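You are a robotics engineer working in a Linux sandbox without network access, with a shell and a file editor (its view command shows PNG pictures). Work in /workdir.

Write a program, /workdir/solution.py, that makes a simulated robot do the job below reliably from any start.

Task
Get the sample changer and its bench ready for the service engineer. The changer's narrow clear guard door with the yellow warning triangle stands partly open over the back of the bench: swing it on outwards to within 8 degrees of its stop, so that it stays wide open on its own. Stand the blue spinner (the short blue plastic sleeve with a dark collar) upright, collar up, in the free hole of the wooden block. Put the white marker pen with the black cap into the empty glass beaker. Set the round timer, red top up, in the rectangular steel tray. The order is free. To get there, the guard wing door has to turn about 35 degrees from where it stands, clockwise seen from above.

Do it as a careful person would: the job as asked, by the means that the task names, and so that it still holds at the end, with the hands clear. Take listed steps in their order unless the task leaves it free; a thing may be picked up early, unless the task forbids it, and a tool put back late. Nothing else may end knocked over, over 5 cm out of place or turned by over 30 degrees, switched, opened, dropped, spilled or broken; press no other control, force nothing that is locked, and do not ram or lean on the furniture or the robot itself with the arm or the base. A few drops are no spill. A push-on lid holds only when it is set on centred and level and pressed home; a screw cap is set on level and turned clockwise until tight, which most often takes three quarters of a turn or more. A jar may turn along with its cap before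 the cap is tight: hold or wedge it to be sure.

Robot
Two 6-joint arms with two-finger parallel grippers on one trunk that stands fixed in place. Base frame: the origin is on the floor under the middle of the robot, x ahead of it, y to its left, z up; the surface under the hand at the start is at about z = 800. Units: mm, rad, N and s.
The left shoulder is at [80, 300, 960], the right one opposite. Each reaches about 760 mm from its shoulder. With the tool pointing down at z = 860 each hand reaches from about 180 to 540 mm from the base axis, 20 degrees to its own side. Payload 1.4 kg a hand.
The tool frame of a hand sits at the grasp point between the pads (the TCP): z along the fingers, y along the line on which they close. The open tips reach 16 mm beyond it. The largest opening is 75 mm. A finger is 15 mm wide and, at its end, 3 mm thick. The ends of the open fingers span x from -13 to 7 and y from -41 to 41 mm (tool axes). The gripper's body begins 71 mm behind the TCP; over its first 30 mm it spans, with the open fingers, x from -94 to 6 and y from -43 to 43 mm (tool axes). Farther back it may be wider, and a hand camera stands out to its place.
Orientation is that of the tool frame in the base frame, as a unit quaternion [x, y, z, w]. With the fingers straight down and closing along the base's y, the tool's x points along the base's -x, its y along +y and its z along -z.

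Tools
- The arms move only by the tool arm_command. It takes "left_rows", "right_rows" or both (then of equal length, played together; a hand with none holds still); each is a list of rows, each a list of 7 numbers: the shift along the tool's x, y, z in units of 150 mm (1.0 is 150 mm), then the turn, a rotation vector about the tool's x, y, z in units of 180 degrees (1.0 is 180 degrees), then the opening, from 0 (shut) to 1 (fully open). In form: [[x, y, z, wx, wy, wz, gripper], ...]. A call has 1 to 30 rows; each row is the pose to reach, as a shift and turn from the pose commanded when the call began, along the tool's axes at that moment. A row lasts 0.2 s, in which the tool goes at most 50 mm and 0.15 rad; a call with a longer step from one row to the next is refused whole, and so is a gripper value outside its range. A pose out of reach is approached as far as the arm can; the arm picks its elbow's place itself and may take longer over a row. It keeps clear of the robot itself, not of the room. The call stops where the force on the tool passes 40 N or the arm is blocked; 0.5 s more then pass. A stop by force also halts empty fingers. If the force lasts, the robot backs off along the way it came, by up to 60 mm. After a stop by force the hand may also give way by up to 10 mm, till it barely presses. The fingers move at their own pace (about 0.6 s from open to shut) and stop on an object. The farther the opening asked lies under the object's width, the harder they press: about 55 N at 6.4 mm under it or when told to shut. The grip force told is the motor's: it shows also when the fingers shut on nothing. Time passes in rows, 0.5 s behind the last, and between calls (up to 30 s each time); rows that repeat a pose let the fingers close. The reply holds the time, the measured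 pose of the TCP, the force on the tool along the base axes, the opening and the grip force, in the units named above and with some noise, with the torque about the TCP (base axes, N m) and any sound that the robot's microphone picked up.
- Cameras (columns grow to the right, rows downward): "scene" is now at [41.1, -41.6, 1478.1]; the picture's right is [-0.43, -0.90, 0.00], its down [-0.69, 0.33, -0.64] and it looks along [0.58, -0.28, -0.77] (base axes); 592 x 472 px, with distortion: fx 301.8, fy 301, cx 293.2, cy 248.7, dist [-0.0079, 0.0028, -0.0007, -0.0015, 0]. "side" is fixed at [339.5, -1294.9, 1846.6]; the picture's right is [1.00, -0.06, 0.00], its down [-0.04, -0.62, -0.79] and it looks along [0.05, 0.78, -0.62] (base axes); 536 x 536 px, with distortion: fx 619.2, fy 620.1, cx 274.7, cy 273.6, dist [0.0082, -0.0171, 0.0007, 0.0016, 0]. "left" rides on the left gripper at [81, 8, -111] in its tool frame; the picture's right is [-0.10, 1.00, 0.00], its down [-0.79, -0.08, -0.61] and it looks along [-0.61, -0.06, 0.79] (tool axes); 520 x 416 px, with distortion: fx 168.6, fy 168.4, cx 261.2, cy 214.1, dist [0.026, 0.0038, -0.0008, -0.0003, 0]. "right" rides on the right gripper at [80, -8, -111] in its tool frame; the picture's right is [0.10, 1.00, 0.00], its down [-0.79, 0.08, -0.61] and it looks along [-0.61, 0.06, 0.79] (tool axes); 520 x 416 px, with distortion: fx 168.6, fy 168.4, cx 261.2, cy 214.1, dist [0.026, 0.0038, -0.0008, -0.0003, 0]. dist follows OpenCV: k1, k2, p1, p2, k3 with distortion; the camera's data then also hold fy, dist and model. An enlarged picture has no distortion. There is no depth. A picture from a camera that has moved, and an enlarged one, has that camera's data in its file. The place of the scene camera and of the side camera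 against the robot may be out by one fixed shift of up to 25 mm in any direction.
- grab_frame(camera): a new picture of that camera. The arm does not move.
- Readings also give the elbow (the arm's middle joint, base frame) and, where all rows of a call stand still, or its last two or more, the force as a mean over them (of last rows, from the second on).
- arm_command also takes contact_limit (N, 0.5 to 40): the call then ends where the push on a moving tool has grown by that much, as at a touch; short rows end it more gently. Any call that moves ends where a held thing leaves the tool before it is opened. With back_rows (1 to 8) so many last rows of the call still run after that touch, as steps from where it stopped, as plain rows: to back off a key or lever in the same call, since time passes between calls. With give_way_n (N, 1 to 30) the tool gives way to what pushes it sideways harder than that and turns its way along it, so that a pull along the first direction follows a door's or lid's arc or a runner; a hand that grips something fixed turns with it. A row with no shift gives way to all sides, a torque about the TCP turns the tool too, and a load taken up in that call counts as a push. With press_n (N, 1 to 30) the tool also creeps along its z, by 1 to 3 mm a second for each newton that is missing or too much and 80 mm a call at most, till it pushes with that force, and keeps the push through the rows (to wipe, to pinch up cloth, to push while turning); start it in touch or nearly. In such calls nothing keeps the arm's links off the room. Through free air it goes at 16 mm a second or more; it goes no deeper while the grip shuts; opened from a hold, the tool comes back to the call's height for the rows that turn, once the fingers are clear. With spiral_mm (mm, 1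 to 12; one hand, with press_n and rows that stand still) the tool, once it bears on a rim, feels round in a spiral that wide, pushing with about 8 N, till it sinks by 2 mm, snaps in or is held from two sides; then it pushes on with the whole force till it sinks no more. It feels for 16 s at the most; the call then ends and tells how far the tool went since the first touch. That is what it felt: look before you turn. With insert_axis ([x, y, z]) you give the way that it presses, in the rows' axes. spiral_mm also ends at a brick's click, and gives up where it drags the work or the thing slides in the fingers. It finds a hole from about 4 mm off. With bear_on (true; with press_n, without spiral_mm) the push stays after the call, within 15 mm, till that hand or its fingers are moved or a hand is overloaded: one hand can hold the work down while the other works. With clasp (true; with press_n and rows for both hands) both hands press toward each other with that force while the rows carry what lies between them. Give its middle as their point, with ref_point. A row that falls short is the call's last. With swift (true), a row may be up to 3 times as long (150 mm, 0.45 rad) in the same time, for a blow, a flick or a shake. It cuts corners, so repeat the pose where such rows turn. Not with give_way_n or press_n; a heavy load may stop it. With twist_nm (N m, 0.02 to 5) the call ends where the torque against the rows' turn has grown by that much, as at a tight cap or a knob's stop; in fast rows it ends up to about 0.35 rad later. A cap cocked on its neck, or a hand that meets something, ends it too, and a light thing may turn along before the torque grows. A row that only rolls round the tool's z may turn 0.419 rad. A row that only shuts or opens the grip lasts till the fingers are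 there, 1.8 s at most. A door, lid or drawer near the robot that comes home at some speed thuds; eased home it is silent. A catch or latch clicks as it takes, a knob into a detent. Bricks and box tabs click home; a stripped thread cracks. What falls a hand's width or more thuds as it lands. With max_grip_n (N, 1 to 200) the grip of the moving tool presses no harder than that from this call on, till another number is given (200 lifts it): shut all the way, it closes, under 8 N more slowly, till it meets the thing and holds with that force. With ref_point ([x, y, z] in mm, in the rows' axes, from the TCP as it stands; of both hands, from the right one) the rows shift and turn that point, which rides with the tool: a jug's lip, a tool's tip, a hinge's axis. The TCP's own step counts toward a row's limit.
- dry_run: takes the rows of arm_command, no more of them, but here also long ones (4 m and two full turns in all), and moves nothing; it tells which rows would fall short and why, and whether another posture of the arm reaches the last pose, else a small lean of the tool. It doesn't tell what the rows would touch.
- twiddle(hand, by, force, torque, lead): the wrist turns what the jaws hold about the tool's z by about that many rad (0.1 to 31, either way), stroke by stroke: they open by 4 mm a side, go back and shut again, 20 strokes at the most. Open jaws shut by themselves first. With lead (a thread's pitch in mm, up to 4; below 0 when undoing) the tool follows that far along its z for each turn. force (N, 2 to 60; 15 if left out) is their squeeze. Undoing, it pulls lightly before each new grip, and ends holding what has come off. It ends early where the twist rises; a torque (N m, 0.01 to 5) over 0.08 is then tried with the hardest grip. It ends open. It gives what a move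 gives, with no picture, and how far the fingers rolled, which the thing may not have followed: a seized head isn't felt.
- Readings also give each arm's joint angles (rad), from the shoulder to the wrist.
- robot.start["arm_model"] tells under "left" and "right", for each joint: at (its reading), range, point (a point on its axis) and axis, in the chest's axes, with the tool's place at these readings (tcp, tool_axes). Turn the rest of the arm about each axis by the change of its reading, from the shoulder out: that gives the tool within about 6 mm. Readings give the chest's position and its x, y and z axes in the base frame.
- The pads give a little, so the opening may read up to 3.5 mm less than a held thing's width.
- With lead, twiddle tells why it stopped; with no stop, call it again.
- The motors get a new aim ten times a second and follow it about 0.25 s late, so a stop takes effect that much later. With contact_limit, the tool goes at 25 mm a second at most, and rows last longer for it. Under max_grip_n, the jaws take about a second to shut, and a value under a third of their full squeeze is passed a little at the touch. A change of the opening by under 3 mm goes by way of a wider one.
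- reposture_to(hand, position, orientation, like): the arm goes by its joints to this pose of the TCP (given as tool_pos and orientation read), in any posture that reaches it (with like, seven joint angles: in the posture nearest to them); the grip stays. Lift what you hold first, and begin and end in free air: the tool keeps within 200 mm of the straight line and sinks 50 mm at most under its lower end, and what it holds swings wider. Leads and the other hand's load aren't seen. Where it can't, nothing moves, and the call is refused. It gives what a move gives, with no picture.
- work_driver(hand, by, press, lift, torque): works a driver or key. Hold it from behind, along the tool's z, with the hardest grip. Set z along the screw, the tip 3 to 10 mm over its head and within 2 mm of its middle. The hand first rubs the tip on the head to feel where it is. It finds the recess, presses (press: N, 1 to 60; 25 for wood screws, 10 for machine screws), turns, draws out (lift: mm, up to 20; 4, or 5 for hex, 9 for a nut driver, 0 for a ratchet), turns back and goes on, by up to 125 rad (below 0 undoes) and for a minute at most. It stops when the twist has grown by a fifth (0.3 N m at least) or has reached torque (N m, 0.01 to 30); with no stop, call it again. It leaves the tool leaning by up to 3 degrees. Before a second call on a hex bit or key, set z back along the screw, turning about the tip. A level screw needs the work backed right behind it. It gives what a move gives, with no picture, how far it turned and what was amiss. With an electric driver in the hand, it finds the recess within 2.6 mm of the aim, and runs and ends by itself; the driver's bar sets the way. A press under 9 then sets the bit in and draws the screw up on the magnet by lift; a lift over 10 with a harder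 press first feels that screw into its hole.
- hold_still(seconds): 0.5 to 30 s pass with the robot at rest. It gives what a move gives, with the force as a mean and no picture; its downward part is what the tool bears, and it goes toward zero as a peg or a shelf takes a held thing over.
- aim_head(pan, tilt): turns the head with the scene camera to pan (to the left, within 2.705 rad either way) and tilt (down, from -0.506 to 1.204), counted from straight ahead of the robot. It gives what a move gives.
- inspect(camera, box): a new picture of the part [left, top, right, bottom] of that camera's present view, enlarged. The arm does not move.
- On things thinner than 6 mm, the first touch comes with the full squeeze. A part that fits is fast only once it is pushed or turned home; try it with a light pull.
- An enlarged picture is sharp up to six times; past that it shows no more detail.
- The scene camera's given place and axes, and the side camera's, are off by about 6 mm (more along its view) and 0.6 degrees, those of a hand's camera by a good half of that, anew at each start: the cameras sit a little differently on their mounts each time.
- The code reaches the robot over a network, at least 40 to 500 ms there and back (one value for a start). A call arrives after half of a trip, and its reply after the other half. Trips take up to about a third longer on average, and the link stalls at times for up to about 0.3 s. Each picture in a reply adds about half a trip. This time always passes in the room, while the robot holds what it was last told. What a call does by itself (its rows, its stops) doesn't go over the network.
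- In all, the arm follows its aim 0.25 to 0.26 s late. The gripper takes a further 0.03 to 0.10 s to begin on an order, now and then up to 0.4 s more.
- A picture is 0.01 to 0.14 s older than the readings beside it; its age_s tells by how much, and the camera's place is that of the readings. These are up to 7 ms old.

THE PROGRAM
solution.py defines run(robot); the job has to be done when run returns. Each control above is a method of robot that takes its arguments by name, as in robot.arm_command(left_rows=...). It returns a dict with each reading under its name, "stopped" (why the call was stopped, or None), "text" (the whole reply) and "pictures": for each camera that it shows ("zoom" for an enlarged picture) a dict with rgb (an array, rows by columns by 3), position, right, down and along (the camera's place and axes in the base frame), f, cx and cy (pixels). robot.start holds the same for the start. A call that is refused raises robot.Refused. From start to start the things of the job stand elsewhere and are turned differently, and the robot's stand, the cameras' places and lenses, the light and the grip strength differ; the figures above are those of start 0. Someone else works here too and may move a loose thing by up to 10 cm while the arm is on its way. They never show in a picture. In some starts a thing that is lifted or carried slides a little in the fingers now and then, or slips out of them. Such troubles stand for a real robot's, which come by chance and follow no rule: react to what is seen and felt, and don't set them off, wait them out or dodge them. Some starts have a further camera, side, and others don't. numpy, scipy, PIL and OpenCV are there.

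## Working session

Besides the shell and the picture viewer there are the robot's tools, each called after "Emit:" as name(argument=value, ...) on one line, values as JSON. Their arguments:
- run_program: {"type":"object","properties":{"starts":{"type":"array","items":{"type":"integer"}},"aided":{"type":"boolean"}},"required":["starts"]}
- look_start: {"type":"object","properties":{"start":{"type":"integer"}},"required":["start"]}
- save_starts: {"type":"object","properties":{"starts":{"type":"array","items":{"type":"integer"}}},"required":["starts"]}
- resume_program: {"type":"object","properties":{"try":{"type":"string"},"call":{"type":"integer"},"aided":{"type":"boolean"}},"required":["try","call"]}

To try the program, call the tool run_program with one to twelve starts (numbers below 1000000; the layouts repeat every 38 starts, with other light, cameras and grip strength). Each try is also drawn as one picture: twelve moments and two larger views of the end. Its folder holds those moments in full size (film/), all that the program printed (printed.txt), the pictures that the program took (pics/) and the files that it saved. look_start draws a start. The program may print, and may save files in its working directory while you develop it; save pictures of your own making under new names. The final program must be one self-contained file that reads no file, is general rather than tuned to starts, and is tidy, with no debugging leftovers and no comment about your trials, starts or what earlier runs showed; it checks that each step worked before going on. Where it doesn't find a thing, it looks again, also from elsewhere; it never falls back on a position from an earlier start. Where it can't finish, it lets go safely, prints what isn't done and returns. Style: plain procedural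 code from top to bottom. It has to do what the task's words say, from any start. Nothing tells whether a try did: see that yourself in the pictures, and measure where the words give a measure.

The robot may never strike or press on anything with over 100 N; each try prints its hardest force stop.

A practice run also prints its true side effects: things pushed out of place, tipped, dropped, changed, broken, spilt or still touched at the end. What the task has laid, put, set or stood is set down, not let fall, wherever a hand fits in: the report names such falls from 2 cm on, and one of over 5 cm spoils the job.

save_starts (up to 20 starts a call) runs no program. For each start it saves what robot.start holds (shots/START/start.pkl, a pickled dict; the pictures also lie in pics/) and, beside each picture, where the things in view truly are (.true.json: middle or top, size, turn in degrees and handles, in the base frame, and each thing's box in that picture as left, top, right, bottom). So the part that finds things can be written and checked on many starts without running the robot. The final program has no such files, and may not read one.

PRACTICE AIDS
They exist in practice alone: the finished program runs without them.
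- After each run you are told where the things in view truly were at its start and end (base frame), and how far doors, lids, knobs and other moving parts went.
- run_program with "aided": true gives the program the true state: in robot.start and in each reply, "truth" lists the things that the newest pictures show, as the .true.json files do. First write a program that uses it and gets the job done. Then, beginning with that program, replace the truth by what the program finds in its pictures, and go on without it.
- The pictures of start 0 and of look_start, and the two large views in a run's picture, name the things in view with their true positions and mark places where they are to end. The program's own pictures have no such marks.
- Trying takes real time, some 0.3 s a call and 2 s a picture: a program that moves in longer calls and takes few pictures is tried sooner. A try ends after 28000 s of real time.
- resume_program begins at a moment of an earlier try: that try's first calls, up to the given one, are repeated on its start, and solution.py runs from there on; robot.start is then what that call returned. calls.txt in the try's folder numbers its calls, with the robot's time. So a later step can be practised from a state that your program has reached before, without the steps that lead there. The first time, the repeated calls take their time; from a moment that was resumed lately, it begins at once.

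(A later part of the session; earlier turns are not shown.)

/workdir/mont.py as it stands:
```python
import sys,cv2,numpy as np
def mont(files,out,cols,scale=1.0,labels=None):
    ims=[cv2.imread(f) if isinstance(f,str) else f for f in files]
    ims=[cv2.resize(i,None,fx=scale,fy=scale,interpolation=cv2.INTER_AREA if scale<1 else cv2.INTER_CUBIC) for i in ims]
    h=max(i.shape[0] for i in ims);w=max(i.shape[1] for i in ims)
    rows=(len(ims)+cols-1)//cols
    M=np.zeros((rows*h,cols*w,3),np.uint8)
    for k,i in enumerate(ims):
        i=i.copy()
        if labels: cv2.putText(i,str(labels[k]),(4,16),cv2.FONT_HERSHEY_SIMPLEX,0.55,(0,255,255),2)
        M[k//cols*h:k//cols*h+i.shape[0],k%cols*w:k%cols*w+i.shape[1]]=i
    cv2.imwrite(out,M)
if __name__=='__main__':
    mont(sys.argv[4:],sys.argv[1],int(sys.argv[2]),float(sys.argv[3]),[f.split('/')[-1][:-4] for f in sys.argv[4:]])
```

Emit:
run_program(starts=[2], aided=true)

```text
start 2: the program ran to its end; ended at 46 s after 52 calls; force stops 0; side effects: none; picture: runs/004_start2/film.png
truly, at the start (base frame, mm): guard wing door middle [761.0, -8.0, 1194.0], turned to 65.0 degrees (shut 0.0, open 100.0); spare spinner middle [313.0, 51.0, 811.0], turned -90.0 degrees; free spinner block hole top [520.0, -40.0, 806.0], turned -90.0 degrees; marker pen middle [270.0, 170.0, 809.0], turned -90.0 degrees; lab beaker middle [410.0, 252.0, 847.0], turned -128.0 degrees; kitchen timer middle [265.0, -117.0, 817.0], turned -120.0 degrees; parts tray middle [388.0, -343.0, 812.0], turned -55.0 degrees; empty blue-capped tube middle [505.0, 266.0, 895.0], turned -90.0 degrees; filled yellow-capped tube middle [505.0, 330.0, 895.0], turned -90.0 degrees; tube rack middle [505.0, 330.0, 835.0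], turned -90.0 degrees; filled green-capped tube middle [505.0, 362.0, 895.0], turned -90.0 degrees; vial cap middle [535.0, -286.0, 861.0], turned -90.0 degrees; vial cap middle [535.0, -332.0, 861.0], turned -90.0 degrees; filled blue-capped tube middle [505.0, 394.0, 895.0], turned -90.0 degrees; sample vial middle [535.0, -286.0, 834.0], turned -90.0 degrees; tube cap middle [505.0, 266.0, 982.0], turned -90.0 degrees
truly, at the end (base frame, mm): guard wing door middle [761.0, -8.0, 1194.0], turned to 65.0 degrees (shut 0.0, open 100.0); spare spinner middle [313.0, 51.0, 811.0], turned -90.0 degrees; free spinner block hole top [520.0, -40.0, 806.0], turned -90.0 degrees; marker pen middle [270.0, 170.0, 809.0], turned -90.0 degrees; lab beaker middle [396.0, 262.0, 847.0], turned -133.0 degrees; kitchen timer middle [265.0, -117.0, 817.0], turned -120.0 degrees; parts tray middle [388.0, -343.0, 812.0], turned -55.0 degrees; depth gauge middle [530.0, -160.0, 865.0], turned -90.0 degrees; tube cap middle [505.0, 394.0, 982.0], turned -90.0 degrees; tube cap middle [505.0, 362.0, 982.0], turned -90.0 degrees; tube cap middle [505.0, 426.0, 982.0], turned -90.0 degrees; tube cap middle [505.0, 330.0, 982.0], turned -90.0 degrees; tube cap middle [505.0, 298.0, 982.0], turned -90.0 degrees; tube cap middle [505.0, 266.0, 982.0], turned -90.0 degrees; filled blue-capped tube middle [505.0, 394.0, 895.0], turned -90.0 degrees; vial cap middle [535.0, -286.0, 861.0], turned -90.0 degrees
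truly, parts that move: guard wing door turns from 0 (shut) to 100 (open) degrees: 65 at the start, 65 to 65 on the way, 65 at the end; dial turns from 0 (shut) to 355 (open) degrees: 0 at the start, 0 to 0 on the way, 0 at the end
3] None [] 29.4
right 1 err [-0.2 -0.3 -1.7] [0.06 0.04 0.01] [-3.7, -1.4, -0.6] None [] 30.2
[0.511, 0.337, 0.0, 1.85, -0.094, 1.56, -0.005]
right 1 err [1.2 0.5 4.5] [0.03 0.14 0.02] [0.6, 1.2, 2.9] None [] 31.3
right 1 err [-0.5  0.6 -0.3] [0.03 0.14 0.02] [0.6, 0.0, 2.6] None [] 32.0
right 1 err [-0.3  0.7  0. ] [-0.06  0.11 -0.03] [0.4, 0.3, 1.7] None [] 32.8
[0.513, 0.384, 0.0, 1.906, -0.194, 1.562, -0.005]
right 1 err [-0.5  0.  -0.2] [-0.02 -0.04 -0.02] [-0.7, 0.2, 1.5] None [] 33.8
right 1 err [-1.4 -0.4 -2.7] [-0.16  0.25  0.05] [-2.3, -0.8, 0.1] None [] 34.5
right 1 err [-1.2 -0.3 -1.1] [-0.09 -0.16 -0.09] [-4.1, -0.2, 1.0] None [] 35.3
right 1 err [ 0.2 -1.4 -1.1] [ 0.04 -0.13  0.11] [-4.0, -2.1, -0.2] None [] 36.1
right 1 err [ 1.  -1.  -0.9] [ 0.04 -0.13  0.11] [-2.5, -0.7, 0.0] None [] 36.9
right 1 err [1.3 0.6 0.6] [-0.1   0.26 -0.05] [2.9, -0.2, 0.4] None [] 37.7
right 1 err [0.9 0.4 0.3] [-0.28  0.32  0.01] [-0.1, -0.9, 1.0] None [] 38.5
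right 1 err [ 0.3  0.1 -0.6] [ 0.   -0.2   0.23] [3.0, 0.7, 0.7] None [] 39.2
right 1 err [-0.1 -0.7 -1. ] [-0.04 -0.15 -0.19] [0.3, -0.3, -1.2] None [] 40.0
right 1 err [ 0.1  2.  -0.8] [-0.04 -0.15 -0.19] [1.9, 0.7, -1.0] None [] 40.8
right 1 err [-1.3 -0.3 -5.1] [0.01 0.76 0.25] [2.5, 2.8, -2.6] None [] 41.6
right 1 err [-1.4 -0.7 -2.9] [-0.2   0.61 -0.03] [-0.4, -0.1, -2.6] None [] 42.4
right 1 err [1.2 0.3 3.8] [ 0.32 -0.32 -0.03] [1.0, 0.7, -0.2] None [] 43.2
right 1 err [1.  0.6 3.7] [ 0.26 -0.33  0.07] [1.0, 0.8, 1.0] None [] 44.5
[0.511, 0.379, 0.0, 1.904, -0.195, 1.559, -0.007]
time: 44.5
left_tool_pos: [339.2, 386.8, 1023.1]
left_orientation: [0.001, 1.0, -0.001, -0.002]
left_ft_force: [1.1, -0.3, -0.6]
left_moment: [0.01, -0.05, 0.02]
left_opening: 75.0
left_gripper_force: 0.2
left_joint angles: [-0.262, 0.262, 0.0, 1.358, 1.527, 1.569, -0.264]
left_elbow: [145.0, 322.9, 1215.1]
right_tool_pos: [521.0, -39.4, 933.7]
right_orientation: [-0.224, 0.835, 0.131, 0.486]
right_ft_force: [1.0, 0.8, 1.0]
right_moment: [-0.02, 0.07, 0.02]
right_opening: 22.8
right_gripper_force: 0.1
right_joint angles: [0.511, 0.379, 0.0, 1.904, -0.195, 1.559, -0.007]
right_elbow: [163.1, -242.0, 1205.0]
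right joints allow a turn about the tool's z of: [2.094, -2.094]
chest position: [-0.1, 0.0, 959.9]
chest axes: [[1.0, 0.0, 0.0], [0.0, 1.0, 0.0], [0.0, 0.0, 1.0]]
head pan, tilt: [-0.222, 0.841]
right 4 err [2.5 1.7 3. ] [ 0.24 -0.97 -0.31] [4.1, 2.9, 1.0] None [] 46.0
[0.342, -0.101, 0.0, 2.169, 0.016, 1.421, -0.091]
```

```bash
cd /workdir; head -42 runs/004_start2/printed.txt; ls runs/004_start2; python3 mont.py v/m.png 4 0.9 $(ls runs/004_start2/pics/*right.png | tail -10| head -9) $(ls runs/004_start2/pics/*scene.png | tail -1)
```

```text
right hand would fall short: row 1, 2 (row 1: joint 4 at its end (1 is at the shoulder); short by 22.0 mm and 0.0 rad; no clear posture reaches the last pose from here)
left 6 err [  8.9 -14.3 -28.9] [-0.34  0.69 -0.23] [-1.0, -0.3, -1.9] None [] 1.9
right 4 err [-0.2 -0.6 -6.1] [-0.34  0.92  0.23] [0.1, -1.2, -3.1] None [] 3.2
right 1 err [ 0.5 -0.8  0.6] [ 0.    0.   -0.11] [-0.1, 0.2, -2.4] None [] 4.0
right 1 err [ 0.3 -0.3  0.8] [-0.   -0.11 -0.11] [0.4, -0.4, -2.4] None [] 4.8
[0.148, 0.255, 0.0, 1.454, 1.431, 1.571, 0.15]
right 5 err [1.4 3.2 8.3] [ 0.91 -1.18 -0.09] [-2.7, -2.1, 1.1] None [] 6.5
right 1 err [-1.6 -0.3 -0.3] [ 0.11  0.03 -0.2 ] [1.5, 1.5, 1.5] None [] 7.3
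right 1 err [-1.5 -1.2 -1.4] [-0.2   0.3   0.13] [-3.1, -3.5, -0.1] None [] 8.2
[0.702, 0.192, 0.0, 1.822, 1.134, 1.571, 0.175]
right 9 err [ 1.   0.5 -1.8] [-0.16 -0.16 -0.4 ] [-3.4, -2.1, -1.9] None [] 10.7
right 1 err [ 1.2 -0.2 -1. ] [-0.24  0.08  0.4 ] [1.5, 2.4, 0.1] None [] 11.5
right 1 err [ 0.6 -0.1 -0.9] [-0.32  0.16  0.08] [0.4, -0.3, -1.4] None [] 12.3
[0.698, 0.318, 0.0, 1.539, 1.29, 1.573, -0.874]
right 21 err [1.2 0.2 0.2] [0.15 0.31 0.1 ] [6.5, 5.1, 2.1] None [] 17.2
right 1 err [-0.9 -0.5 -0.6] [ 0.15  0.31 -0.05] [4.1, 2.8, 0.8] None [] 18.1
right 1 err [-0.6 -0.1 -0.2] [ 0.1  -0.05  0.1 ] [3.9, 1.7, 0.7] None [] 18.8
[0.628, 0.38, 0.0, 1.571, 1.189, 1.569, 1.499]
right 27 err [0.7 2.4 2.6] [  24.13  -25.18 -126.3 ] [-8.1, -8.0, -3.0] None [] 21.4
right 20 err [0.6 1.7 2. ] [  24.03  -24.2  -123.34] [0.1, -0.3, -0.3] None [] 22.2
right 19 err [-0.5  1.  -0.5] [  23.74  -23.59 -120.25] [0.1, -0.8, -0.9] None [] 23.0
[0.721, 0.709, 0.0, 1.094, 1.511, 1.67, 0.66]
right 7 err [-2.5 -1.  -5.8] [-1.86  1.43  0.47] [4.3, 4.0, 1.1] None [] 25.3
right 1 err [-0.9 -0.9 -1.1] [-0.33  0.03  0.27] [5.9, 4.3, 1.3] None [] 26.2
right 1 err [ 0.  -0.4 -1. ] [-0.3  -0.08  0.26] [1.9, 1.6, -0.6] None [] 27.0
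[0.602, 0.361, 0.0, 1.52, 0.74, 1.613, 0.063]
right 5 err [ 0.5  0.5 11.7] [ 1.31 -0.95 -0.5 ] [1.7, 0.5, 2.7] None [] 28.7
right 1 err [ 0.2 -0.4 -1.4] [ 0.1  -0.11  0.02] [-4.7, -2.0, -0.3] None [] 29.4
right 1 err [-0.2 -0.3 -1.7] [0.06 0.04 0.01] [-3.7, -1.4, -0.6] None [] 30.2
[0.511, 0.337, 0.0, 1.85, -0.094, 1.56, -0.005]
right 1 err [1.2 0.5 4.5] [0.03 0.14 0.02] [0.6, 1.2, 2.9] None [] 31.3
right 1 err [-0.5  0.6 -0.3] [0.03 0.14 0.02] [0.6, 0.0, 2.6] None [] 32.0
right 1 err [-0.3  0.7  0. ] [-0.06  0.11 -0.03] [0.4, 0.3, 1.7] None [] 32.8
[0.513, 0.384, 0.0, 1.906, -0.194, 1.562, -0.005]
right 1 err [-0.5  0.  -0.2] [-0.02 -0.04 -0.02] [-0.7, 0.2, 1.5] None [] 33.8
right 1 err [-1.4 -0.4 -2.7] [-0.16  0.25  0.05] [-2.3, -0.8, 0.1] None [] 34.5
right 1 err [-1.2 -0.3 -1.1] [-0.09 -0.16 -0.09] [-4.1, -0.2, 1.0] None [] 35.3
right 1 err [ 0.2 -1.4 -1.1] [ 0.04 -0.13  0.11] [-4.0, -2.1, -0.2] None [] 36.1
right 1 err [ 1.  -1.  -0.9] [ 0.04 -0.13  0.11] [-2.5, -0.7, 0.0] None [] 36.9
right 1 err [1.3 0.6 0.6] [-0.1   0.26 -0.05] [2.9, -0.2, 0.4] None [] 37.7
right 1 err [0.9 0.4 0.3] [-0.28  0.32  0.01] [-0.1, -0.9, 1.0] None [] 38.5
right 1 err [ 0.3  0.1 -0.6] [ 0.   -0.2   0.23] [3.0, 0.7, 0.7] None [] 39.2
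calls.txt
film
film.png
log.pkl
pics
printed.txt
solution.py
```

View /workdir/v/m.png

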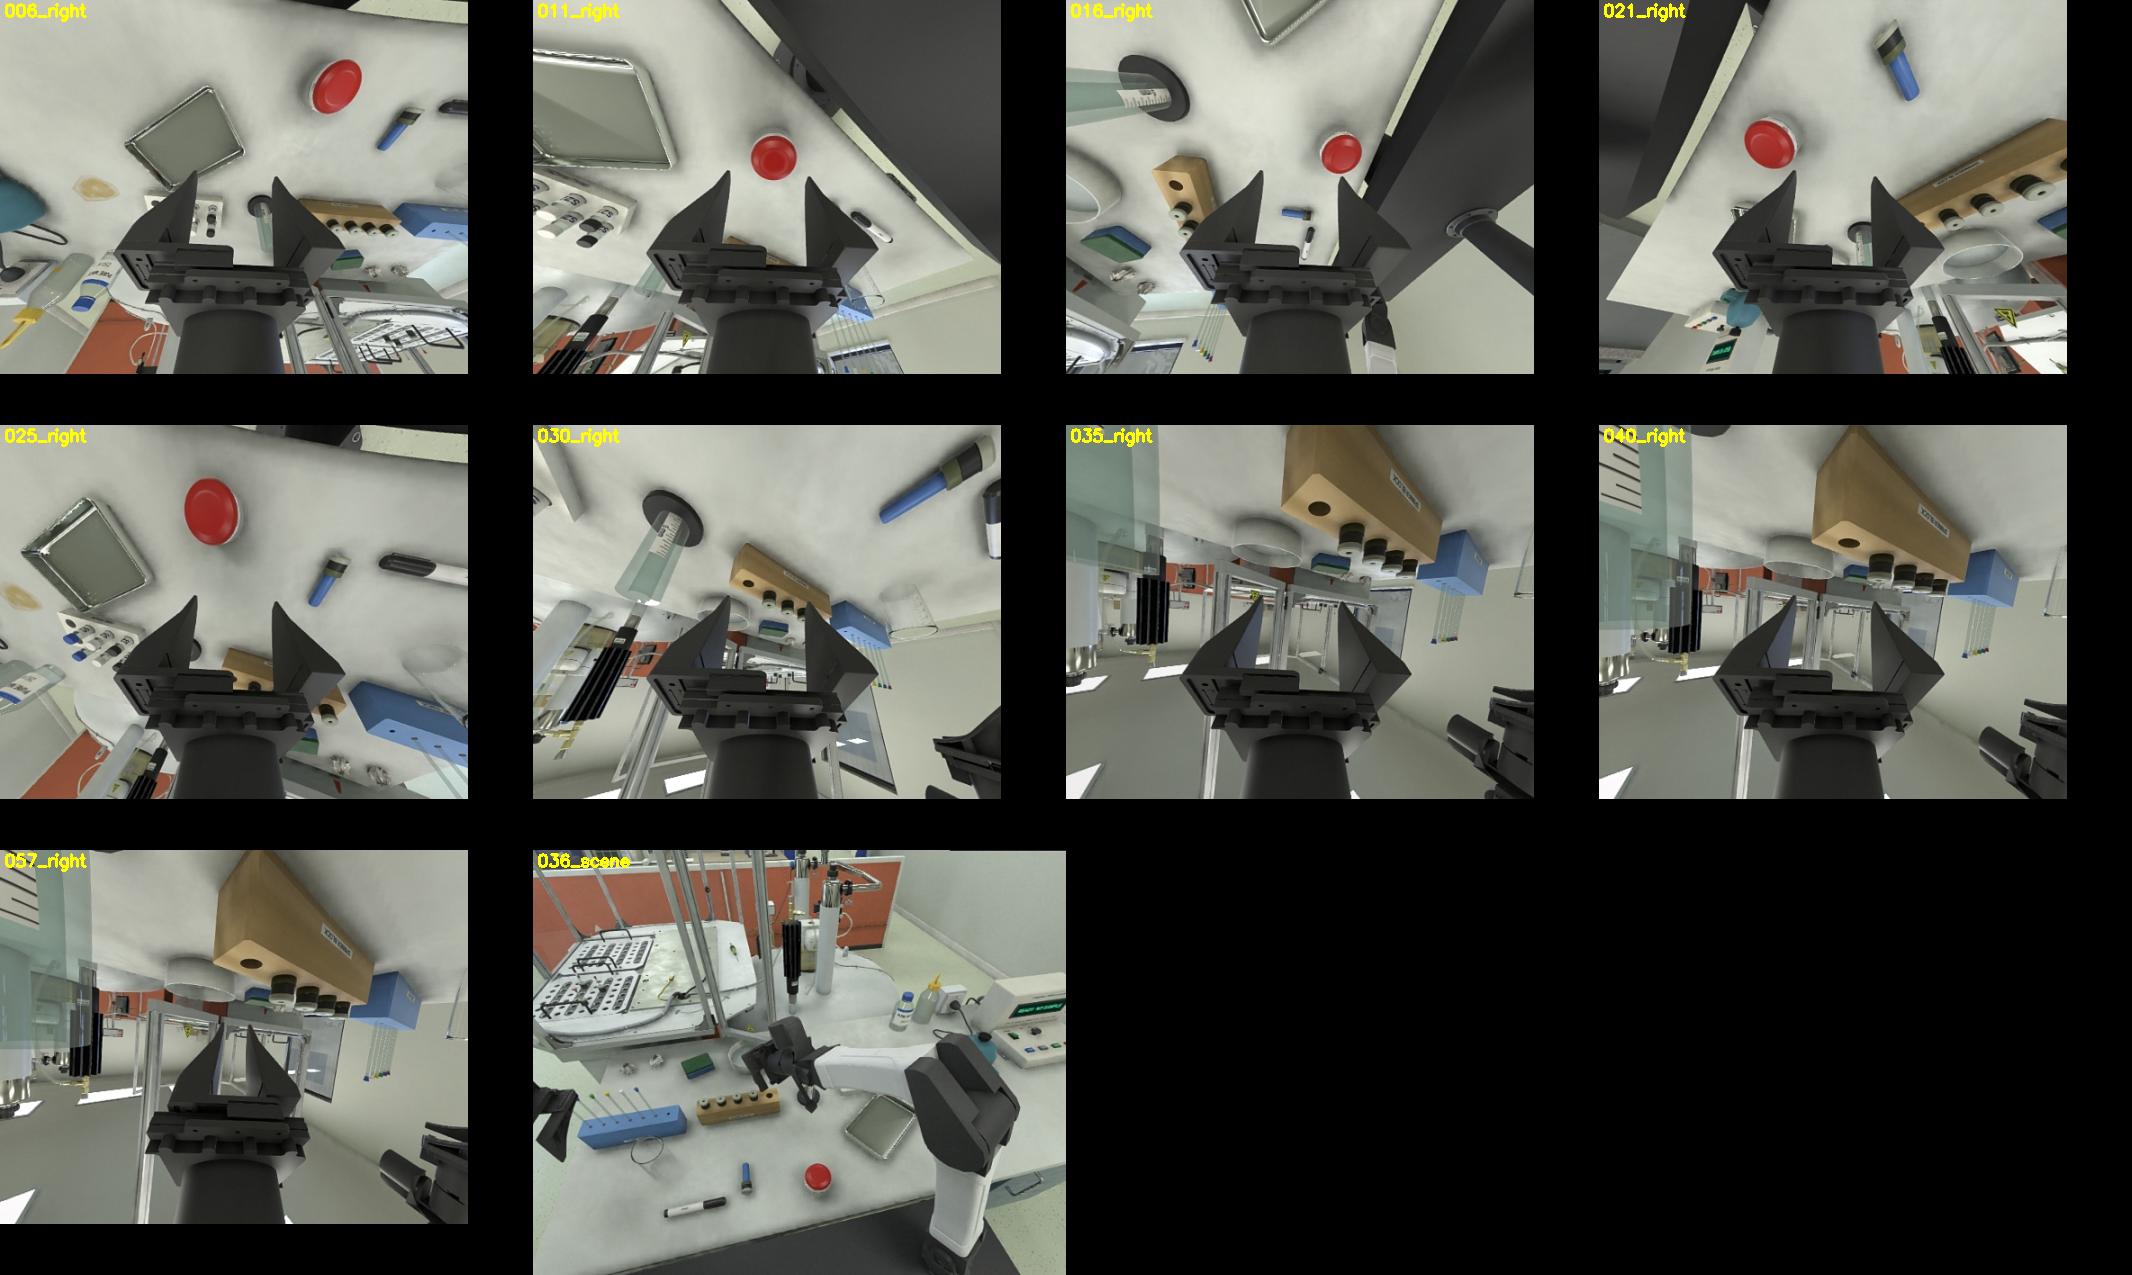

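```bash
cd /workdir; cat > vis0.py <<'E'
import numpy as np, cv2, pickle, json, glob
def project(p,X):
    d=np.asarray(X,float)-p['position']; z=np.maximum(d@p['along'],1e-3)
    x,y=d@p['right']/z,d@p['down']/z
    if 'dist' in p:
        k1,k2,p1,p2,k3=p['dist'];r=np.minimum(x*x+y*y,9);s=1+r*(k1+r*(k2+r*k3))
        x,y=x*s+2*p1*x*y+p2*(r+2*x*x),y*s+p1*(r+2*y*y)+2*p2*x*y
    return np.stack([p['cx']+p['f']*x,p['cy']+p.get('fy',p['f'])*y],-1)
def load(f):
    p=json.load(open(f.replace('.png','.json')))
    for k in('position','right','down','along','dist'):
        if k in p:p[k]=np.array(p[k],float)
    p['rgb']=cv2.imread(f)[:,:,::-1].copy();return p
def truth(i):
    T={}
    for f in glob.glob(f'shots/{i}/pics/*.true.json'):
        for t in json.load(open(f))['things']: T[t['name']]=t
    return T
def top(p,z,x0,x1,y0,y1,res=2):
    X,Y=np.meshgrid(np.arange(x1,x0,-res),np.arange(y1,y0,-res),indexing='ij')
    uv=project(p,np.stack([X,Y,X*0+z],-1)).astype(np.float32)
    return cv2.remap(p['rgb'],uv[...,0],uv[...,1],cv2.INTER_LINEAR)
E
cat > t1.py <<'E'
from vis0 import *
np.set_printoptions(precision=2,suppress=True,linewidth=200)
for i in range(38):
    p=load(f'shots/{i}/pics/000_scene.png');T=truth(i)
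    b=top(p,800,220,480,-150,150).reshape(-1,3);w=np.median(b,0)
    im=p['rgb']/w
    def near(X,fn,r=14):
        u,v=project(p,X);a,b=int(u)-r,int(v)-r
        s=im[max(b,0):b+2*r+1,max(a,0):a+2*r+1];m=fn(s)
        if not m.any(): return np.zeros(2),np.zeros(3)
        yy,xx=np.nonzero(m)
        return np.array([xx.mean()+a-u,yy.mean()+b-v]),np.median(s[m],0)
    c=np.array(T['kitchen timer']['centre']);c[2]=854
    e1,c1=near(c,lambda s:s[...,0]>2*s[...,1],28)
    c=np.array(T['spare spinner']['centre'])+[14,0,0]
    e2,c2=near(c,lambda s:s[...,2]>1.5*s[...,0],20)
    c=np.array(T['free spinner block hole']['top'])+[-20,70,30]
    e3,c3=near(c,lambda s:s[...,0]>1.5*s[...,2],20)
    print(i,w,'red',c1,e1*700/p['f'],'blue',c2,e2*700/p['f'],'wood',c3)
E
python3 t1.py
```

```text
0 [186. 205. 199.] red [0.87 0.25 0.24] [8.1  9.12] blue [0.45 0.59 0.87] [5.01 3.48] wood [0.65 0.53 0.38]
1 [191. 205. 202.] red [0.88 0.27 0.25] [  8.19 -11.  ] blue [0.45 0.58 0.83] [  6.22 -15.15] wood [0.57 0.47 0.33]
2 [167. 174. 164.] red [0.92 0.27 0.26] [ 4.51 -1.35] blue [0.45 0.58 0.89] [ 0.01 -5.45] wood [0.6  0.49 0.34]
3 [169. 182. 179.] red [0.89 0.25 0.24] [16.1  -4.08] blue [0.46 0.59 0.86] [14.09 -5.55] wood [0.57 0.47 0.33]
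4 [192. 197. 186.] red [0.95 0.32 0.31] [-5.95 -0.44] blue [0.42 0.54 0.82] [-6.71 -1.17] wood [0.63 0.52 0.36]
5 [210. 211. 196.] red [0.86 0.25 0.23] [5.45 3.99] blue [0.47 0.6  0.89] [-0.86 -2.94] wood [0.58 0.48 0.34]
6 [167. 163. 146.] red [0.91 0.27 0.25] [-3.32 -2.59] blue [0.45 0.58 0.9 ] [-3.27 -5.91] wood [0.57 0.47 0.32]
7 [174. 184. 175.] red [0.96 0.32 0.3 ] [-9.47 -5.93] blue [0.44 0.58 0.85] [-9.02 -8.85] wood [0.63 0.52 0.36]
8 [194. 209. 204.] red [0.89 0.24 0.23] [ 3.39 -6.88] blue [0.44 0.59 0.87] [  3.18 -11.53] wood [0.58 0.48 0.34]
9 [181. 188. 177.] red [0.91 0.28 0.27] [-2.43 -6.74] blue [0.45 0.59 0.88] [-3.4  -9.89] wood [0.57 0.47 0.32]
10 [170. 178. 174.] red [0.91 0.29 0.28] [-20.7   -8.14] blue [0.46 0.6  0.89] [-21.15 -11.05] wood [0.59 0.48 0.33]
11 [208. 212. 196.] red [0.92 0.3  0.29] [  3.94 -20.89] blue [0.44 0.56 0.81] [  7.42 -23.93] wood [0.63 0.52 0.37]
12 [186. 189. 179.] red [0.92 0.29 0.27] [-9.32 -5.88] blue [0.47 0.6  0.88] [-10.58  -9.25] wood [0.59 0.48 0.34]
13 [165. 172. 163.] red [0.95 0.3  0.28] [-13.04   4.04] blue [0.45 0.58 0.87] [-16.13   2.57] wood [0.56 0.46 0.31]
14 [180. 185. 177.] red [0.91 0.25 0.24] [-2.52 -0.53] blue [0.44 0.58 0.89] [-1.86 -2.7 ] wood [0.59 0.49 0.34]
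15 [182. 179. 163.] red [0.92 0.28 0.27] [ -3.35 -10.27] blue [0.43 0.56 0.86] [ -4.77 -13.26] wood [0.57 0.46 0.31]
16 [177. 185. 175.] red [0.95 0.31 0.3 ] [-1.06  1.43] blue [0.46 0.59 0.89] [-2.43 -0.81] wood [0.56 0.48 0.33]
17 [182. 189. 182.] red [0.92 0.29 0.27] [11.64 -4.25] blue [0.46 0.6  0.9 ] [ 9.5  -7.12] wood [0.59 0.49 0.34]
18 [177. 185. 175.] red [0.86 0.25 0.23] [  7.16 -19.38] blue [0.44 0.57 0.85] [  7.56 -19.4 ] wood [0.58 0.48 0.33]
19 [182. 191. 183.] red [0.84 0.24 0.23] [ 0.93 14.48] blue [0.47 0.6  0.89] [-3.57  8.64] wood [0.59 0.49 0.36]
20 [175. 182. 178.] red [1.03 0.37 0.37] [4.42 3.51] blue [0.49 0.65 0.95] [3.46 2.19] wood [0.62 0.53 0.37]
21 [178. 180. 168.] red [0.91 0.27 0.25] [-8.   -6.31] blue [0.43 0.57 0.88] [-6.32 -9.34] wood [0.6  0.49 0.34]
22 [181. 192. 186.] red [0.9  0.28 0.26] [ 9.3  -2.47] blue [0.42 0.55 0.8 ] [ 9.75 -6.36] wood [0.64 0.52 0.35]
23 [181. 184. 175.] red [0.82 0.27 0.26] [6.57 0.09] blue [0.43 0.56 0.83] [ 4.63 -5.85] wood [0.56 0.46 0.32]
24 [179. 180. 168.] red [0.91 0.24 0.23] [-7.49 -1.76] blue [0.43 0.57 0.82] [-8.91 -1.11] wood [0.54 0.44 0.3 ]
25 [181. 190. 185.] red [0.91 0.26 0.25] [2.32 3.24] blue [0.44 0.56 0.83] [2.14 0.03] wood [0.57 0.47 0.32]
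26 [180. 186. 177.] red [0.96 0.33 0.32] [-22.88  -5.87] blue [0.41 0.55 0.82] [-24.03  -7.38] wood [0.65 0.54 0.37]
27 [168. 178. 171.] red [0.93 0.3  0.3 ] [-1.37 -4.6 ] blue [0.41 0.53 0.8 ] [-4.19 -6.14] wood [0.62 0.51 0.36]
28 [150. 175. 180.] red [0.89 0.27 0.26] [-8.7  -3.03] blue [0.42 0.55 0.8 ] [-10.09  -6.56] wood [0.65 0.55 0.39]
29 [148. 180. 187.] red [0.88 0.27 0.26] [-11.2    1.56] blue [0.43 0.58 0.86] [-14.91   1.19] wood [0.53 0.44 0.3 ]
30 [183. 193. 186.] red [0.94 0.31 0.3 ] [-0.06 -3.86] blue [0.48 0.61 0.9 ] [-2.61 -4.41] wood [0.6  0.5  0.35]
31 [182. 194. 184.] red [0.82 0.23 0.22] [6.04 8.47] blue [0.45 0.59 0.86] [2.79 2.39] wood [0.6  0.5  0.35]
32 [177. 188. 184.] red [0.86 0.26 0.26] [  3.47 -18.33] blue [0.44 0.55 0.8 ] [  4.53 -23.49] wood [0.54 0.45 0.32]
33 [183. 186. 173.] red [0.89 0.27 0.26] [12.43  1.49] blue [0.44 0.57 0.83] [11.58 -1.97] wood [0.56 0.46 0.32]
34 [182. 197. 192.] red [0.9  0.25 0.23] [-4.74 -4.62] blue [0.44 0.57 0.88] [-4.65 -9.19] wood [0.59 0.48 0.34]
35 [158. 163. 157.] red [0.91 0.28 0.26] [ 2.95 -1.89] blue [0.45 0.58 0.88] [ 2.4  -4.86] wood [0.59 0.49 0.34]
36 [183. 193. 186.] red [0.9  0.28 0.26] [ 2.1  -5.28] blue [0.46 0.59 0.86] [ 2.31 -7.83] wood [0.58 0.49 0.34]
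37 [183. 189. 180.] red [0.84 0.22 0.21] [ 4.6  -5.31] blue [0.43 0.58 0.86] [-1.15 -7.33] wood [0.57 0.47 0.33]
```

```bash
cd /workdir; cat > t2.py <<'E'
from vis0 import *
from scipy.optimize import least_squares
from scipy.spatial.transform import Rotation as Rot
np.set_printoptions(precision=1,suppress=True,linewidth=200)
def ring(r,z,n=40):
    a=np.arange(n)*2*np.pi/n;return np.c_[r*np.cos(a),r*np.sin(a),a*0+z]
def dist(uv,pts):
    h=uv[cv2.convexHull(uv.astype(np.float32),returnPoints=False)[:,0]]
    e=np.roll(h,-1,0)-h;n=np.c_[e[:,1],-e[:,0]];n/=np.linalg.norm(n,axis=1)[:,None]+1e-9
    return (pts@n.T-(h*n).sum(1)).max(1)
def contour(score,uv,up=3):
    s=cv2.resize(score.astype(np.float32),None,fx=up,fy=up,interpolation=cv2.INTER_LINEAR)
    m=(s>0).astype(np.uint8);n,l=cv2.connectedComponents(m)
    t=np.zeros_like(m);cv2.fillConvexPoly(t,cv2.convexHull(((uv+.5)*up).astype(np.int32)),1)
    c=np.bincount(l[t>0],minlength=n);c[0]=0
    if c.max()<100*up: return None
    k=max(cv2.findContours((l==c.argmax()).astype(np.uint8),cv2.RETR_EXTERNAL,cv2.CHAIN_APPROX_NONE)[0],key=len)[:,0]
    k=k[(k.min(1)>2)&(k[:,0]<m.shape[1]-3)&(k[:,1]<m.shape[0]-3)]
    return ((k+.5)/up-.5)[::max(1,len(k)//120)]
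def models(g):
    L,W,H,ch,oy,rd,z0,z1,rt,z2,rs,ls,cs,zs,xs=g
    blk=np.array([[520+sx*(W/2-a),50+oy+sy*(L/2-b),z] for sx in(-1,1) for sy in(-1,1) for a,b in((ch,0),(0,ch)) for z in(800,800+H)])
    dial=np.vstack([ring(rd,z0),ring(rd,z1),ring(rt,z2)])+[265,-117,800]
    sl=np.vstack([ring(rs-cs,0),ring(rs,cs*1.5),ring(rs,ls)])
    t=np.radians(5);R=Rot.from_rotvec([0,-np.pi/2+t,0]).as_matrix()
    sl=sl@R.T+[xs,51,zs]
    return blk,dial,sl
g0=np.array([224,44,51,3,0,30,45,52,24,60,8.5,46,1.5,808,350.])
files=[f'runs/003_start2/pics/{k}_zoom.png' for k in('003','006','008','014')]+sorted(glob.glob('runs/004_start2/pics/*right.png'))
P=[load(f) for f in files];D=[]
for i,p in enumerate(P):
    im=p['rgb'].astype(np.float32);b=im.reshape(-1,3);sat=(b.max(1)-b.min(1))/(b.max(1)+1)
    w=np.median(b[(sat<.15)&(b.mean(1)>130)],0);im=im/w;R,G,B=im.transpose(2,0,1)
    S=[np.minimum(R-B-.10,G-B-.03),R-G-.3,B-R-.18]
    for j,m in enumerate(models(g0)):
        if ((m-p['position'])@p['along']).min()<10: continue
        c=contour(S[j],project(p,m))
        if c is not None and len(c)>20: D.append((i,j,c))
cam=[0,0,0,1]+list(range(2,len(P)-2))
def moved(p,x):
    q=dict(p);R=Rot.from_rotvec(np.radians(x[3:])).as_matrix();q['position']=p['position']+x[:3]
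    for k in('right','down','along'):q[k]=R@p[k]
    return q
def res(x):
    g=x[:15];M=models(g);C=x[15:].reshape(-1,6)
    return np.concatenate([dist(project(moved(P[i],C[cam[i]]),M[j]),c) for i,j,c in D]+[(C/[10,10,10,3,3,3]).ravel(),(g-g0)/5])
x=np.r_[g0,np.zeros(6*(max(cam)+1))]
for fs,ls in((10,'soft_l1'),(2,'cauchy'),(.6,'cauchy')):
    x=least_squares(res,x,loss=ls,f_scale=fs,max_nfev=25,diff_step=None).x
print('L,W,H,ch,oy,rd,z0,z1,rt,z2,rs,ls,cs,zs,xs',x[:15])
C=x[15:].reshape(-1,6);M=models(x[:15]);out=[]
for i,p in enumerate(P):
    q=moved(p,C[cam[i]])
    ax=np.array([p['right'],p['down'],p['along']]).T
    tl=np.array([[.1,1,0],[-.79,.08,-.61],[-.61,.06,.79]]).T;Rt=ax@np.linalg.inv(tl);off=Rt@np.array([-80,8,111.])
    tcp=C[cam[i]][:3]+Rot.from_rotvec(np.radians(C[cam[i]][3:])).apply(off)-off
    print(files[i][-13:],C[cam[i]],'tcp',tcp,'tool-frame rot',Rt.T@C[cam[i]][3:],[(j,round(float(np.median(np.abs(dist(project(q,M[j]),c)))),2)) for ii,j,c in D if ii==i])
    im=p['rgb'][:,:,::-1].copy()
    for m in M:
        if ((m-q['position'])@q['along']).min()>10: cv2.polylines(im,[cv2.convexHull((project(q,m)*16).astype(np.int32))],True,(0,255,0),1,cv2.LINE_AA,4)
    out.append(im)
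from mont import mont
mont(out[:4]+out[5:7]+out[10:12],'v/m.png',4,.8)
E
time python3 t2.py
```

```text
L,W,H,ch,oy,rd,z0,z1,rt,z2,rs,ls,cs,zs,xs [232.9  51.7  54.9   3.7   3.5  30.4  47.4  50.3  28.2  55.    8.2  46.6   1.9 809.9 348.5]
/003_zoom.png [ -5.1 -18.7 -29.9   1.5  -1.    1.4] tcp [ -3.1 -13.6 -28.6] tool-frame rot [1.9 0.6 1.2] [(2, 0.23)]
/006_zoom.png [ -5.1 -18.7 -29.9   1.5  -1.    1.4] tcp [ -3.1 -13.6 -28.6] tool-frame rot [1.9 0.6 1.2] [(1, 0.54)]
/008_zoom.png [ -5.1 -18.7 -29.9   1.5  -1.    1.4] tcp [ -3.1 -13.6 -28.6] tool-frame rot [1.9 0.6 1.2] [(0, 0.76)]
/014_zoom.png [ -1.4 -12.8 -11.6   1.   -0.4   0.2] tcp [ -0.9 -10.6 -10. ] tool-frame rot [0.4 1.  0.3] [(0, 0.21), (1, 0.21), (2, 0.18)]
000_right.png [ 3.8 -7.2 -1.2  1.8  1.8  2.1] tcp [-0.2 -0.7 -3.3] tool-frame rot [-1.8  1.8 -2.1] [(0, 0.2)]
006_right.png [  6.9 -10.6   1.4   1.3   2.7   1.8] tcp [ 1.2 -5.5 -2.1] tool-frame rot [-1.3  2.7 -1.8] [(0, 0.65), (1, 0.12), (2, 0.14)]
011_right.png [12.6 -2.3  8.4 -2.5  4.1  0.7] tcp [ 4.  -6.6  2.2] tool-frame rot [ 0.1  4.7 -0.7] [(0, 2.89), (1, 0.1)]
016_right.png [10.5 -4.2 -0.7 -1.   2.4  2.2] tcp [ 2.8 -6.6 -1.6] tool-frame rot [-2.4  1.  -2.2] [(0, 0.35), (1, 0.07), (2, 0.15)]
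021_right.png [ 0.5 -8.7 -1.2 -1.1  1.9  2.1] tcp [-1.1 -8.8 -1.9] tool-frame rot [ 2.1  0.3 -2.1] [(0, 0.44), (1, 0.13), (2, 0.12)]
025_right.png [ 7.2 -7.4  3.9 -1.2  2.2  1.8] tcp [ 2.9 -7.7  1.4] tool-frame rot [ 1.2  1.9 -2.1] [(0, 2.72), (1, 0.15), (2, 0.14)]
030_right.png [  3.4 -14.   -7.8  -1.    1.2   2.9] tcp [ -1.4  -9.7 -11. ] tool-frame rot [-1.3  1.5 -2.7] [(0, 0.26)]
035_right.png [ 0.8 -8.9 -7.8 -2.2  1.2  1.7] tcp [ -1.3  -5.1 -13.1] tool-frame rot [-0.9  2.1 -1.9] [(0, 0.29)]
040_right.png [ 5.  -9.4 -5.7 -2.1  2.3  2.1] tcp [  2.5  -4.9 -13.2] tool-frame rot [-1.5  3.1 -1.6] [(0, 0.34)]
057_right.png [ 4.3 -9.2 -7.3 -2.1  2.   2.1] tcp [  1.9  -4.8 -14.1] tool-frame rot [-1.4  2.8 -1.7] [(0, 0.38)]
059_right.png [  5.1  -9.  -10.   -1.1   1.9   2.3] tcp [  2.4  -4.1 -15.1] tool-frame rot [-2.1  2.1 -1.2] [(0, 0.28)]
real	0m24.937s
user	0m28.352s
sys	0m0.640s
```

View /workdir/v/m.png

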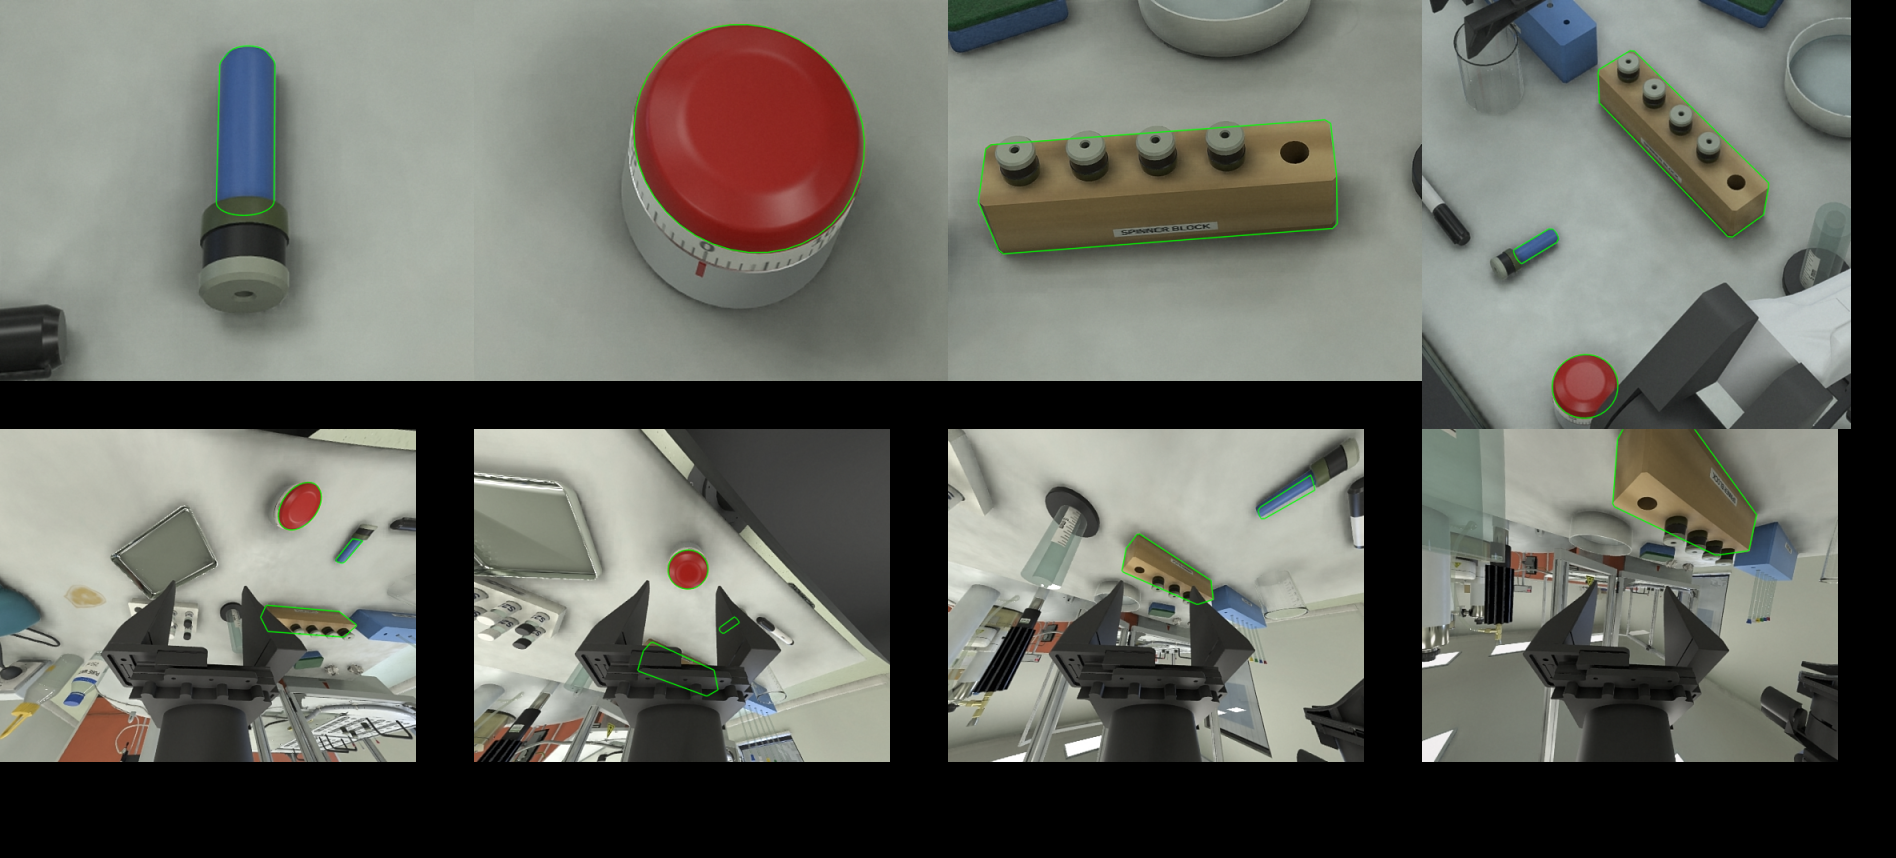

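```bash
cd /workdir; cat > core.py <<'E'
import numpy as np, cv2, pickle
from scipy.spatial.transform import Rotation
UP=np.array([0.,0,1]); SIDE={'left':1,'right':-1}
WRIST=np.array([-44.,0,-166.6])
LOW=np.array([-2.4,-1.53,.04,-1.53,-1.53,-2.05]);HIGH=np.array([2.4,2.05,3.05,1.53,1.53,2.05])
def rot(axes,*a): return Rotation.from_euler(axes,a if len(a)>1 else a[0]).as_matrix()
def tool(az,tilt=0): return rot('ZY',az+np.pi,np.pi+tilt)
def joints(hand,p,R):
    w=p+R@WRIST-[60,300*SIDE[hand],960]
    pan=np.arctan2(w[1],w[0])
    pitch,side,roll=Rotation.from_matrix(rot('Z',-pan)@R).as_euler('YXZ')
    pitch%=2*np.pi
    r,z=np.hypot(w[0],w[1])-20-74*np.sin(pitch),w[2]-74*np.cos(pitch)
    c=(r*r+z*z-264**2-252.2**2)/(2*264*252.2)
    bend=np.arccos(np.clip(c,-1,1))
    sh=np.arctan2(r,z)-np.arctan2(252.2*np.sin(bend),264+252.2*np.cos(bend))
    q=np.array([pan,sh,bend+.24,pitch-sh-bend-.24,side,roll])
    return q,min((q-LOW).min(),(HIGH-q).min(),bend-.25)
def chain(hand,q):
    pts=[np.array([60,300*SIDE[hand],960.])+rot('Z',q[0])@[20,0,0]]
    for l,a in((264,q[1]),(252.2,q[1]+q[2]-.24),(74,q[1:4].sum())):
        pts.append(pts[-1]+l*rot('ZY',q[0],a)[:,2])
    R=rot('Z',q[0])@rot('YXZ',q[1:4].sum(),q[4],q[5])
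    return pts[-1]-R@WRIST,R,np.array(pts)
S={}
def pose(h): r=S['r'];return np.array(r[h+'_tool_pos']),Rotation.from_quat(r[h+'_orientation']).as_matrix()
def follow(h,path,g,**k):
    for i in range(0,len(path),25):
        p0,R0=pose(h)
        rows=[[*(R0.T@(p-p0)/150),*(Rotation.from_matrix(R0.T@R).as_rotvec()/np.pi),g] for p,R in path[i:i+25]]
        S['r']=S['robot'].arm_command(**{h+'_rows':rows},**k)
        if S['r']['stopped']: print('STOP',S['r']['stopped']);break
def line(h,p,R,g=1,v=30,**k):
    p=np.array(p,float);p0,R0=pose(h);a=Rotation.from_matrix(R0.T@R).as_rotvec()
    n=int(max(1,np.ceil(np.linalg.norm(p-p0)/v),np.ceil(np.linalg.norm(a)/.1)))
    follow(h,[(p0+(p-p0)*i/n,R0@Rotation.from_rotvec(a*i/n).as_matrix()) for i in range(1,n+1)],g,**k)
def swing(h,q1,g=1):
    q0=joints(h,*pose(h))[0];q1=np.array(q1)
    P=[chain(h,q0+(q1-q0)*t)[:2] for t in np.linspace(0,1,21)]
    n=int(np.ceil(20*max(max(np.linalg.norm(a[0]-b[0])/33,Rotation.from_matrix(a[1].T@b[1]).magnitude()/.1) for a,b in zip(P,P[1:]))))
    follow(h,[chain(h,q0+(q1-q0)*i/n)[:2] for i in range(1,n+1)],g)
def project(p,X):
    d=np.asarray(X,float)-p['position']; z=np.maximum(d@p['along'],1e-3)
    return np.stack([p['cx']+p['f']*(d@p['right'])/z,p['cy']+p['f']*(d@p['down'])/z],-1)
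def zoom(cam,p,X,r):
    u,v=project(p,X);h=r*p['f']/((np.array(X)-p['position'])@p['along']);H,W=p['rgb'].shape[:2]
    h=min(h,W/2-1);k=h*H/W;u=np.clip(u,h,W-h);v=np.clip(v,k,H-k)
    return S['robot'].inspect(camera=cam,box=[u-h,v-k,u+h,v+k])['pictures']['zoom']
def grab(cam): return S['robot'].grab_frame(camera=cam)['pictures'][cam]
E
cat > e2.py <<'E'
def run(robot):
    S['r']=robot.start;S['robot']=robot
    for h in SIDE:
        p,R=pose(h);line(h,p+[0,0,110],R)
        swing(h,[SIDE[h]*.3,-.3,1.7,1.2,0,0]);swing(h,[SIDE[h]*1.7,-.3,1.7,1.2,0,0]);print(pose(h)[0])
    for pan in(-.75,.45,-.15):
        robot.aim_head(pan=pan,tilt=.92);p=grab('scene')
    robot.aim_head(pan=0,tilt=.6);p=grab('scene')
    zoom('scene',p,[780,0,980],200)
    if 1:
        robot.aim_head(pan=0,tilt=.55);p=grab('scene')
        swing('right',[0,-.3,1.7,1.2,0,0])
        out=[]
        for name,g in(('side',1),('front',1),('front',.3)):
            c=np.array([430,0,1170.]);v=c-p['position'];v/=np.linalg.norm(v)
            z=np.array([0,1.,0]);z-=v*(z@v);z/=np.linalg.norm(z)
            best=None
            for sg in(1,-1):
                if name=='side': y=sg*v;R=np.array([np.cross(y,z),y,z]).T
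                else: x=sg*v;R=np.array([x,np.cross(z,x),z]).T
                t=c+R@[20,0,80];q,m=joints('right',t,R)
                if best is None or m>best[0]: best=m,q,t,R
            print(name,best[0],best[1]);swing('right',best[1],g);line('right',best[2],best[3],g)
            out.append((zoom('scene',p,c,170),pose('right')))
        pickle.dump(out,open('g.pkl','wb'))
E
cat core.py e2.py > solution.py; python3 -c "
from core import *
for i in(0,28):
  s=pickle.load(open(f'shots/{i}/start.pkl','rb'));S['r']=s
  for h in SIDE: q,m=joints(h,*pose(h));print(q.round(3),s[h+'_joint angles'],chain(h,q)[0],pose(h)[0])
print(tool(0,.5), chain('right',np.array([-1.7,-.3,1.7,1.2,0,0])))"
```

```text
[-0.004  0.468  1.625  1.051 -0.008  0.004] [0.003, 0.466, 0.0, 1.627, 1.049, 1.58, -0.005] [396.8 300.2 885. ] [396.8 300.2 885. ]
[ 0.004  0.469  1.626  1.043 -0.008 -0.003] [0.005, 0.468, 0.0, 1.628, 1.042, 1.564, -0.005] [ 398.3 -297.3  884.2] [ 398.3 -297.3  884.2]
[ 0.006 -0.9    2.846  0.479  0.004  0.285] [-0.005, -0.899, 0.0, 2.847, 0.476, 1.569, -0.284] [249.2 312.8 880.9] [249.2 312.8 880.9]
[-0.007 -0.906  2.868  0.51  -0.005 -0.29 ] [-0.007, -0.904, 0.0, 2.871, 0.506, 1.566, -0.288] [ 237.6 -312.9  869.8] [ 237.6 -312.9  869.8]
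[[ 8.77582562e-01 -1.22464680e-16  4.79425539e-01]
 [-1.07472868e-16 -1.00000000e+00 -5.87126951e-17]
 [ 4.79425539e-01  0.00000000e+00 -8.77582562e-01]] (array([  26.56138338, -557.36372819, 1084.07276802]), array([[ 0.1104054 ,  0.99166481, -0.06641951],
       [ 0.84974642, -0.12884449, -0.51120457],
       [-0.51550137,  0.        , -0.85688875]]), array([[  57.42311011, -319.83329621,  960.        ],
       [  67.47521413, -242.46625092, 1212.20883313],
       [  37.68408083, -471.75675123, 1312.92226245],
       [  32.76903683, -509.58588942, 1249.5124947 ]]))
```

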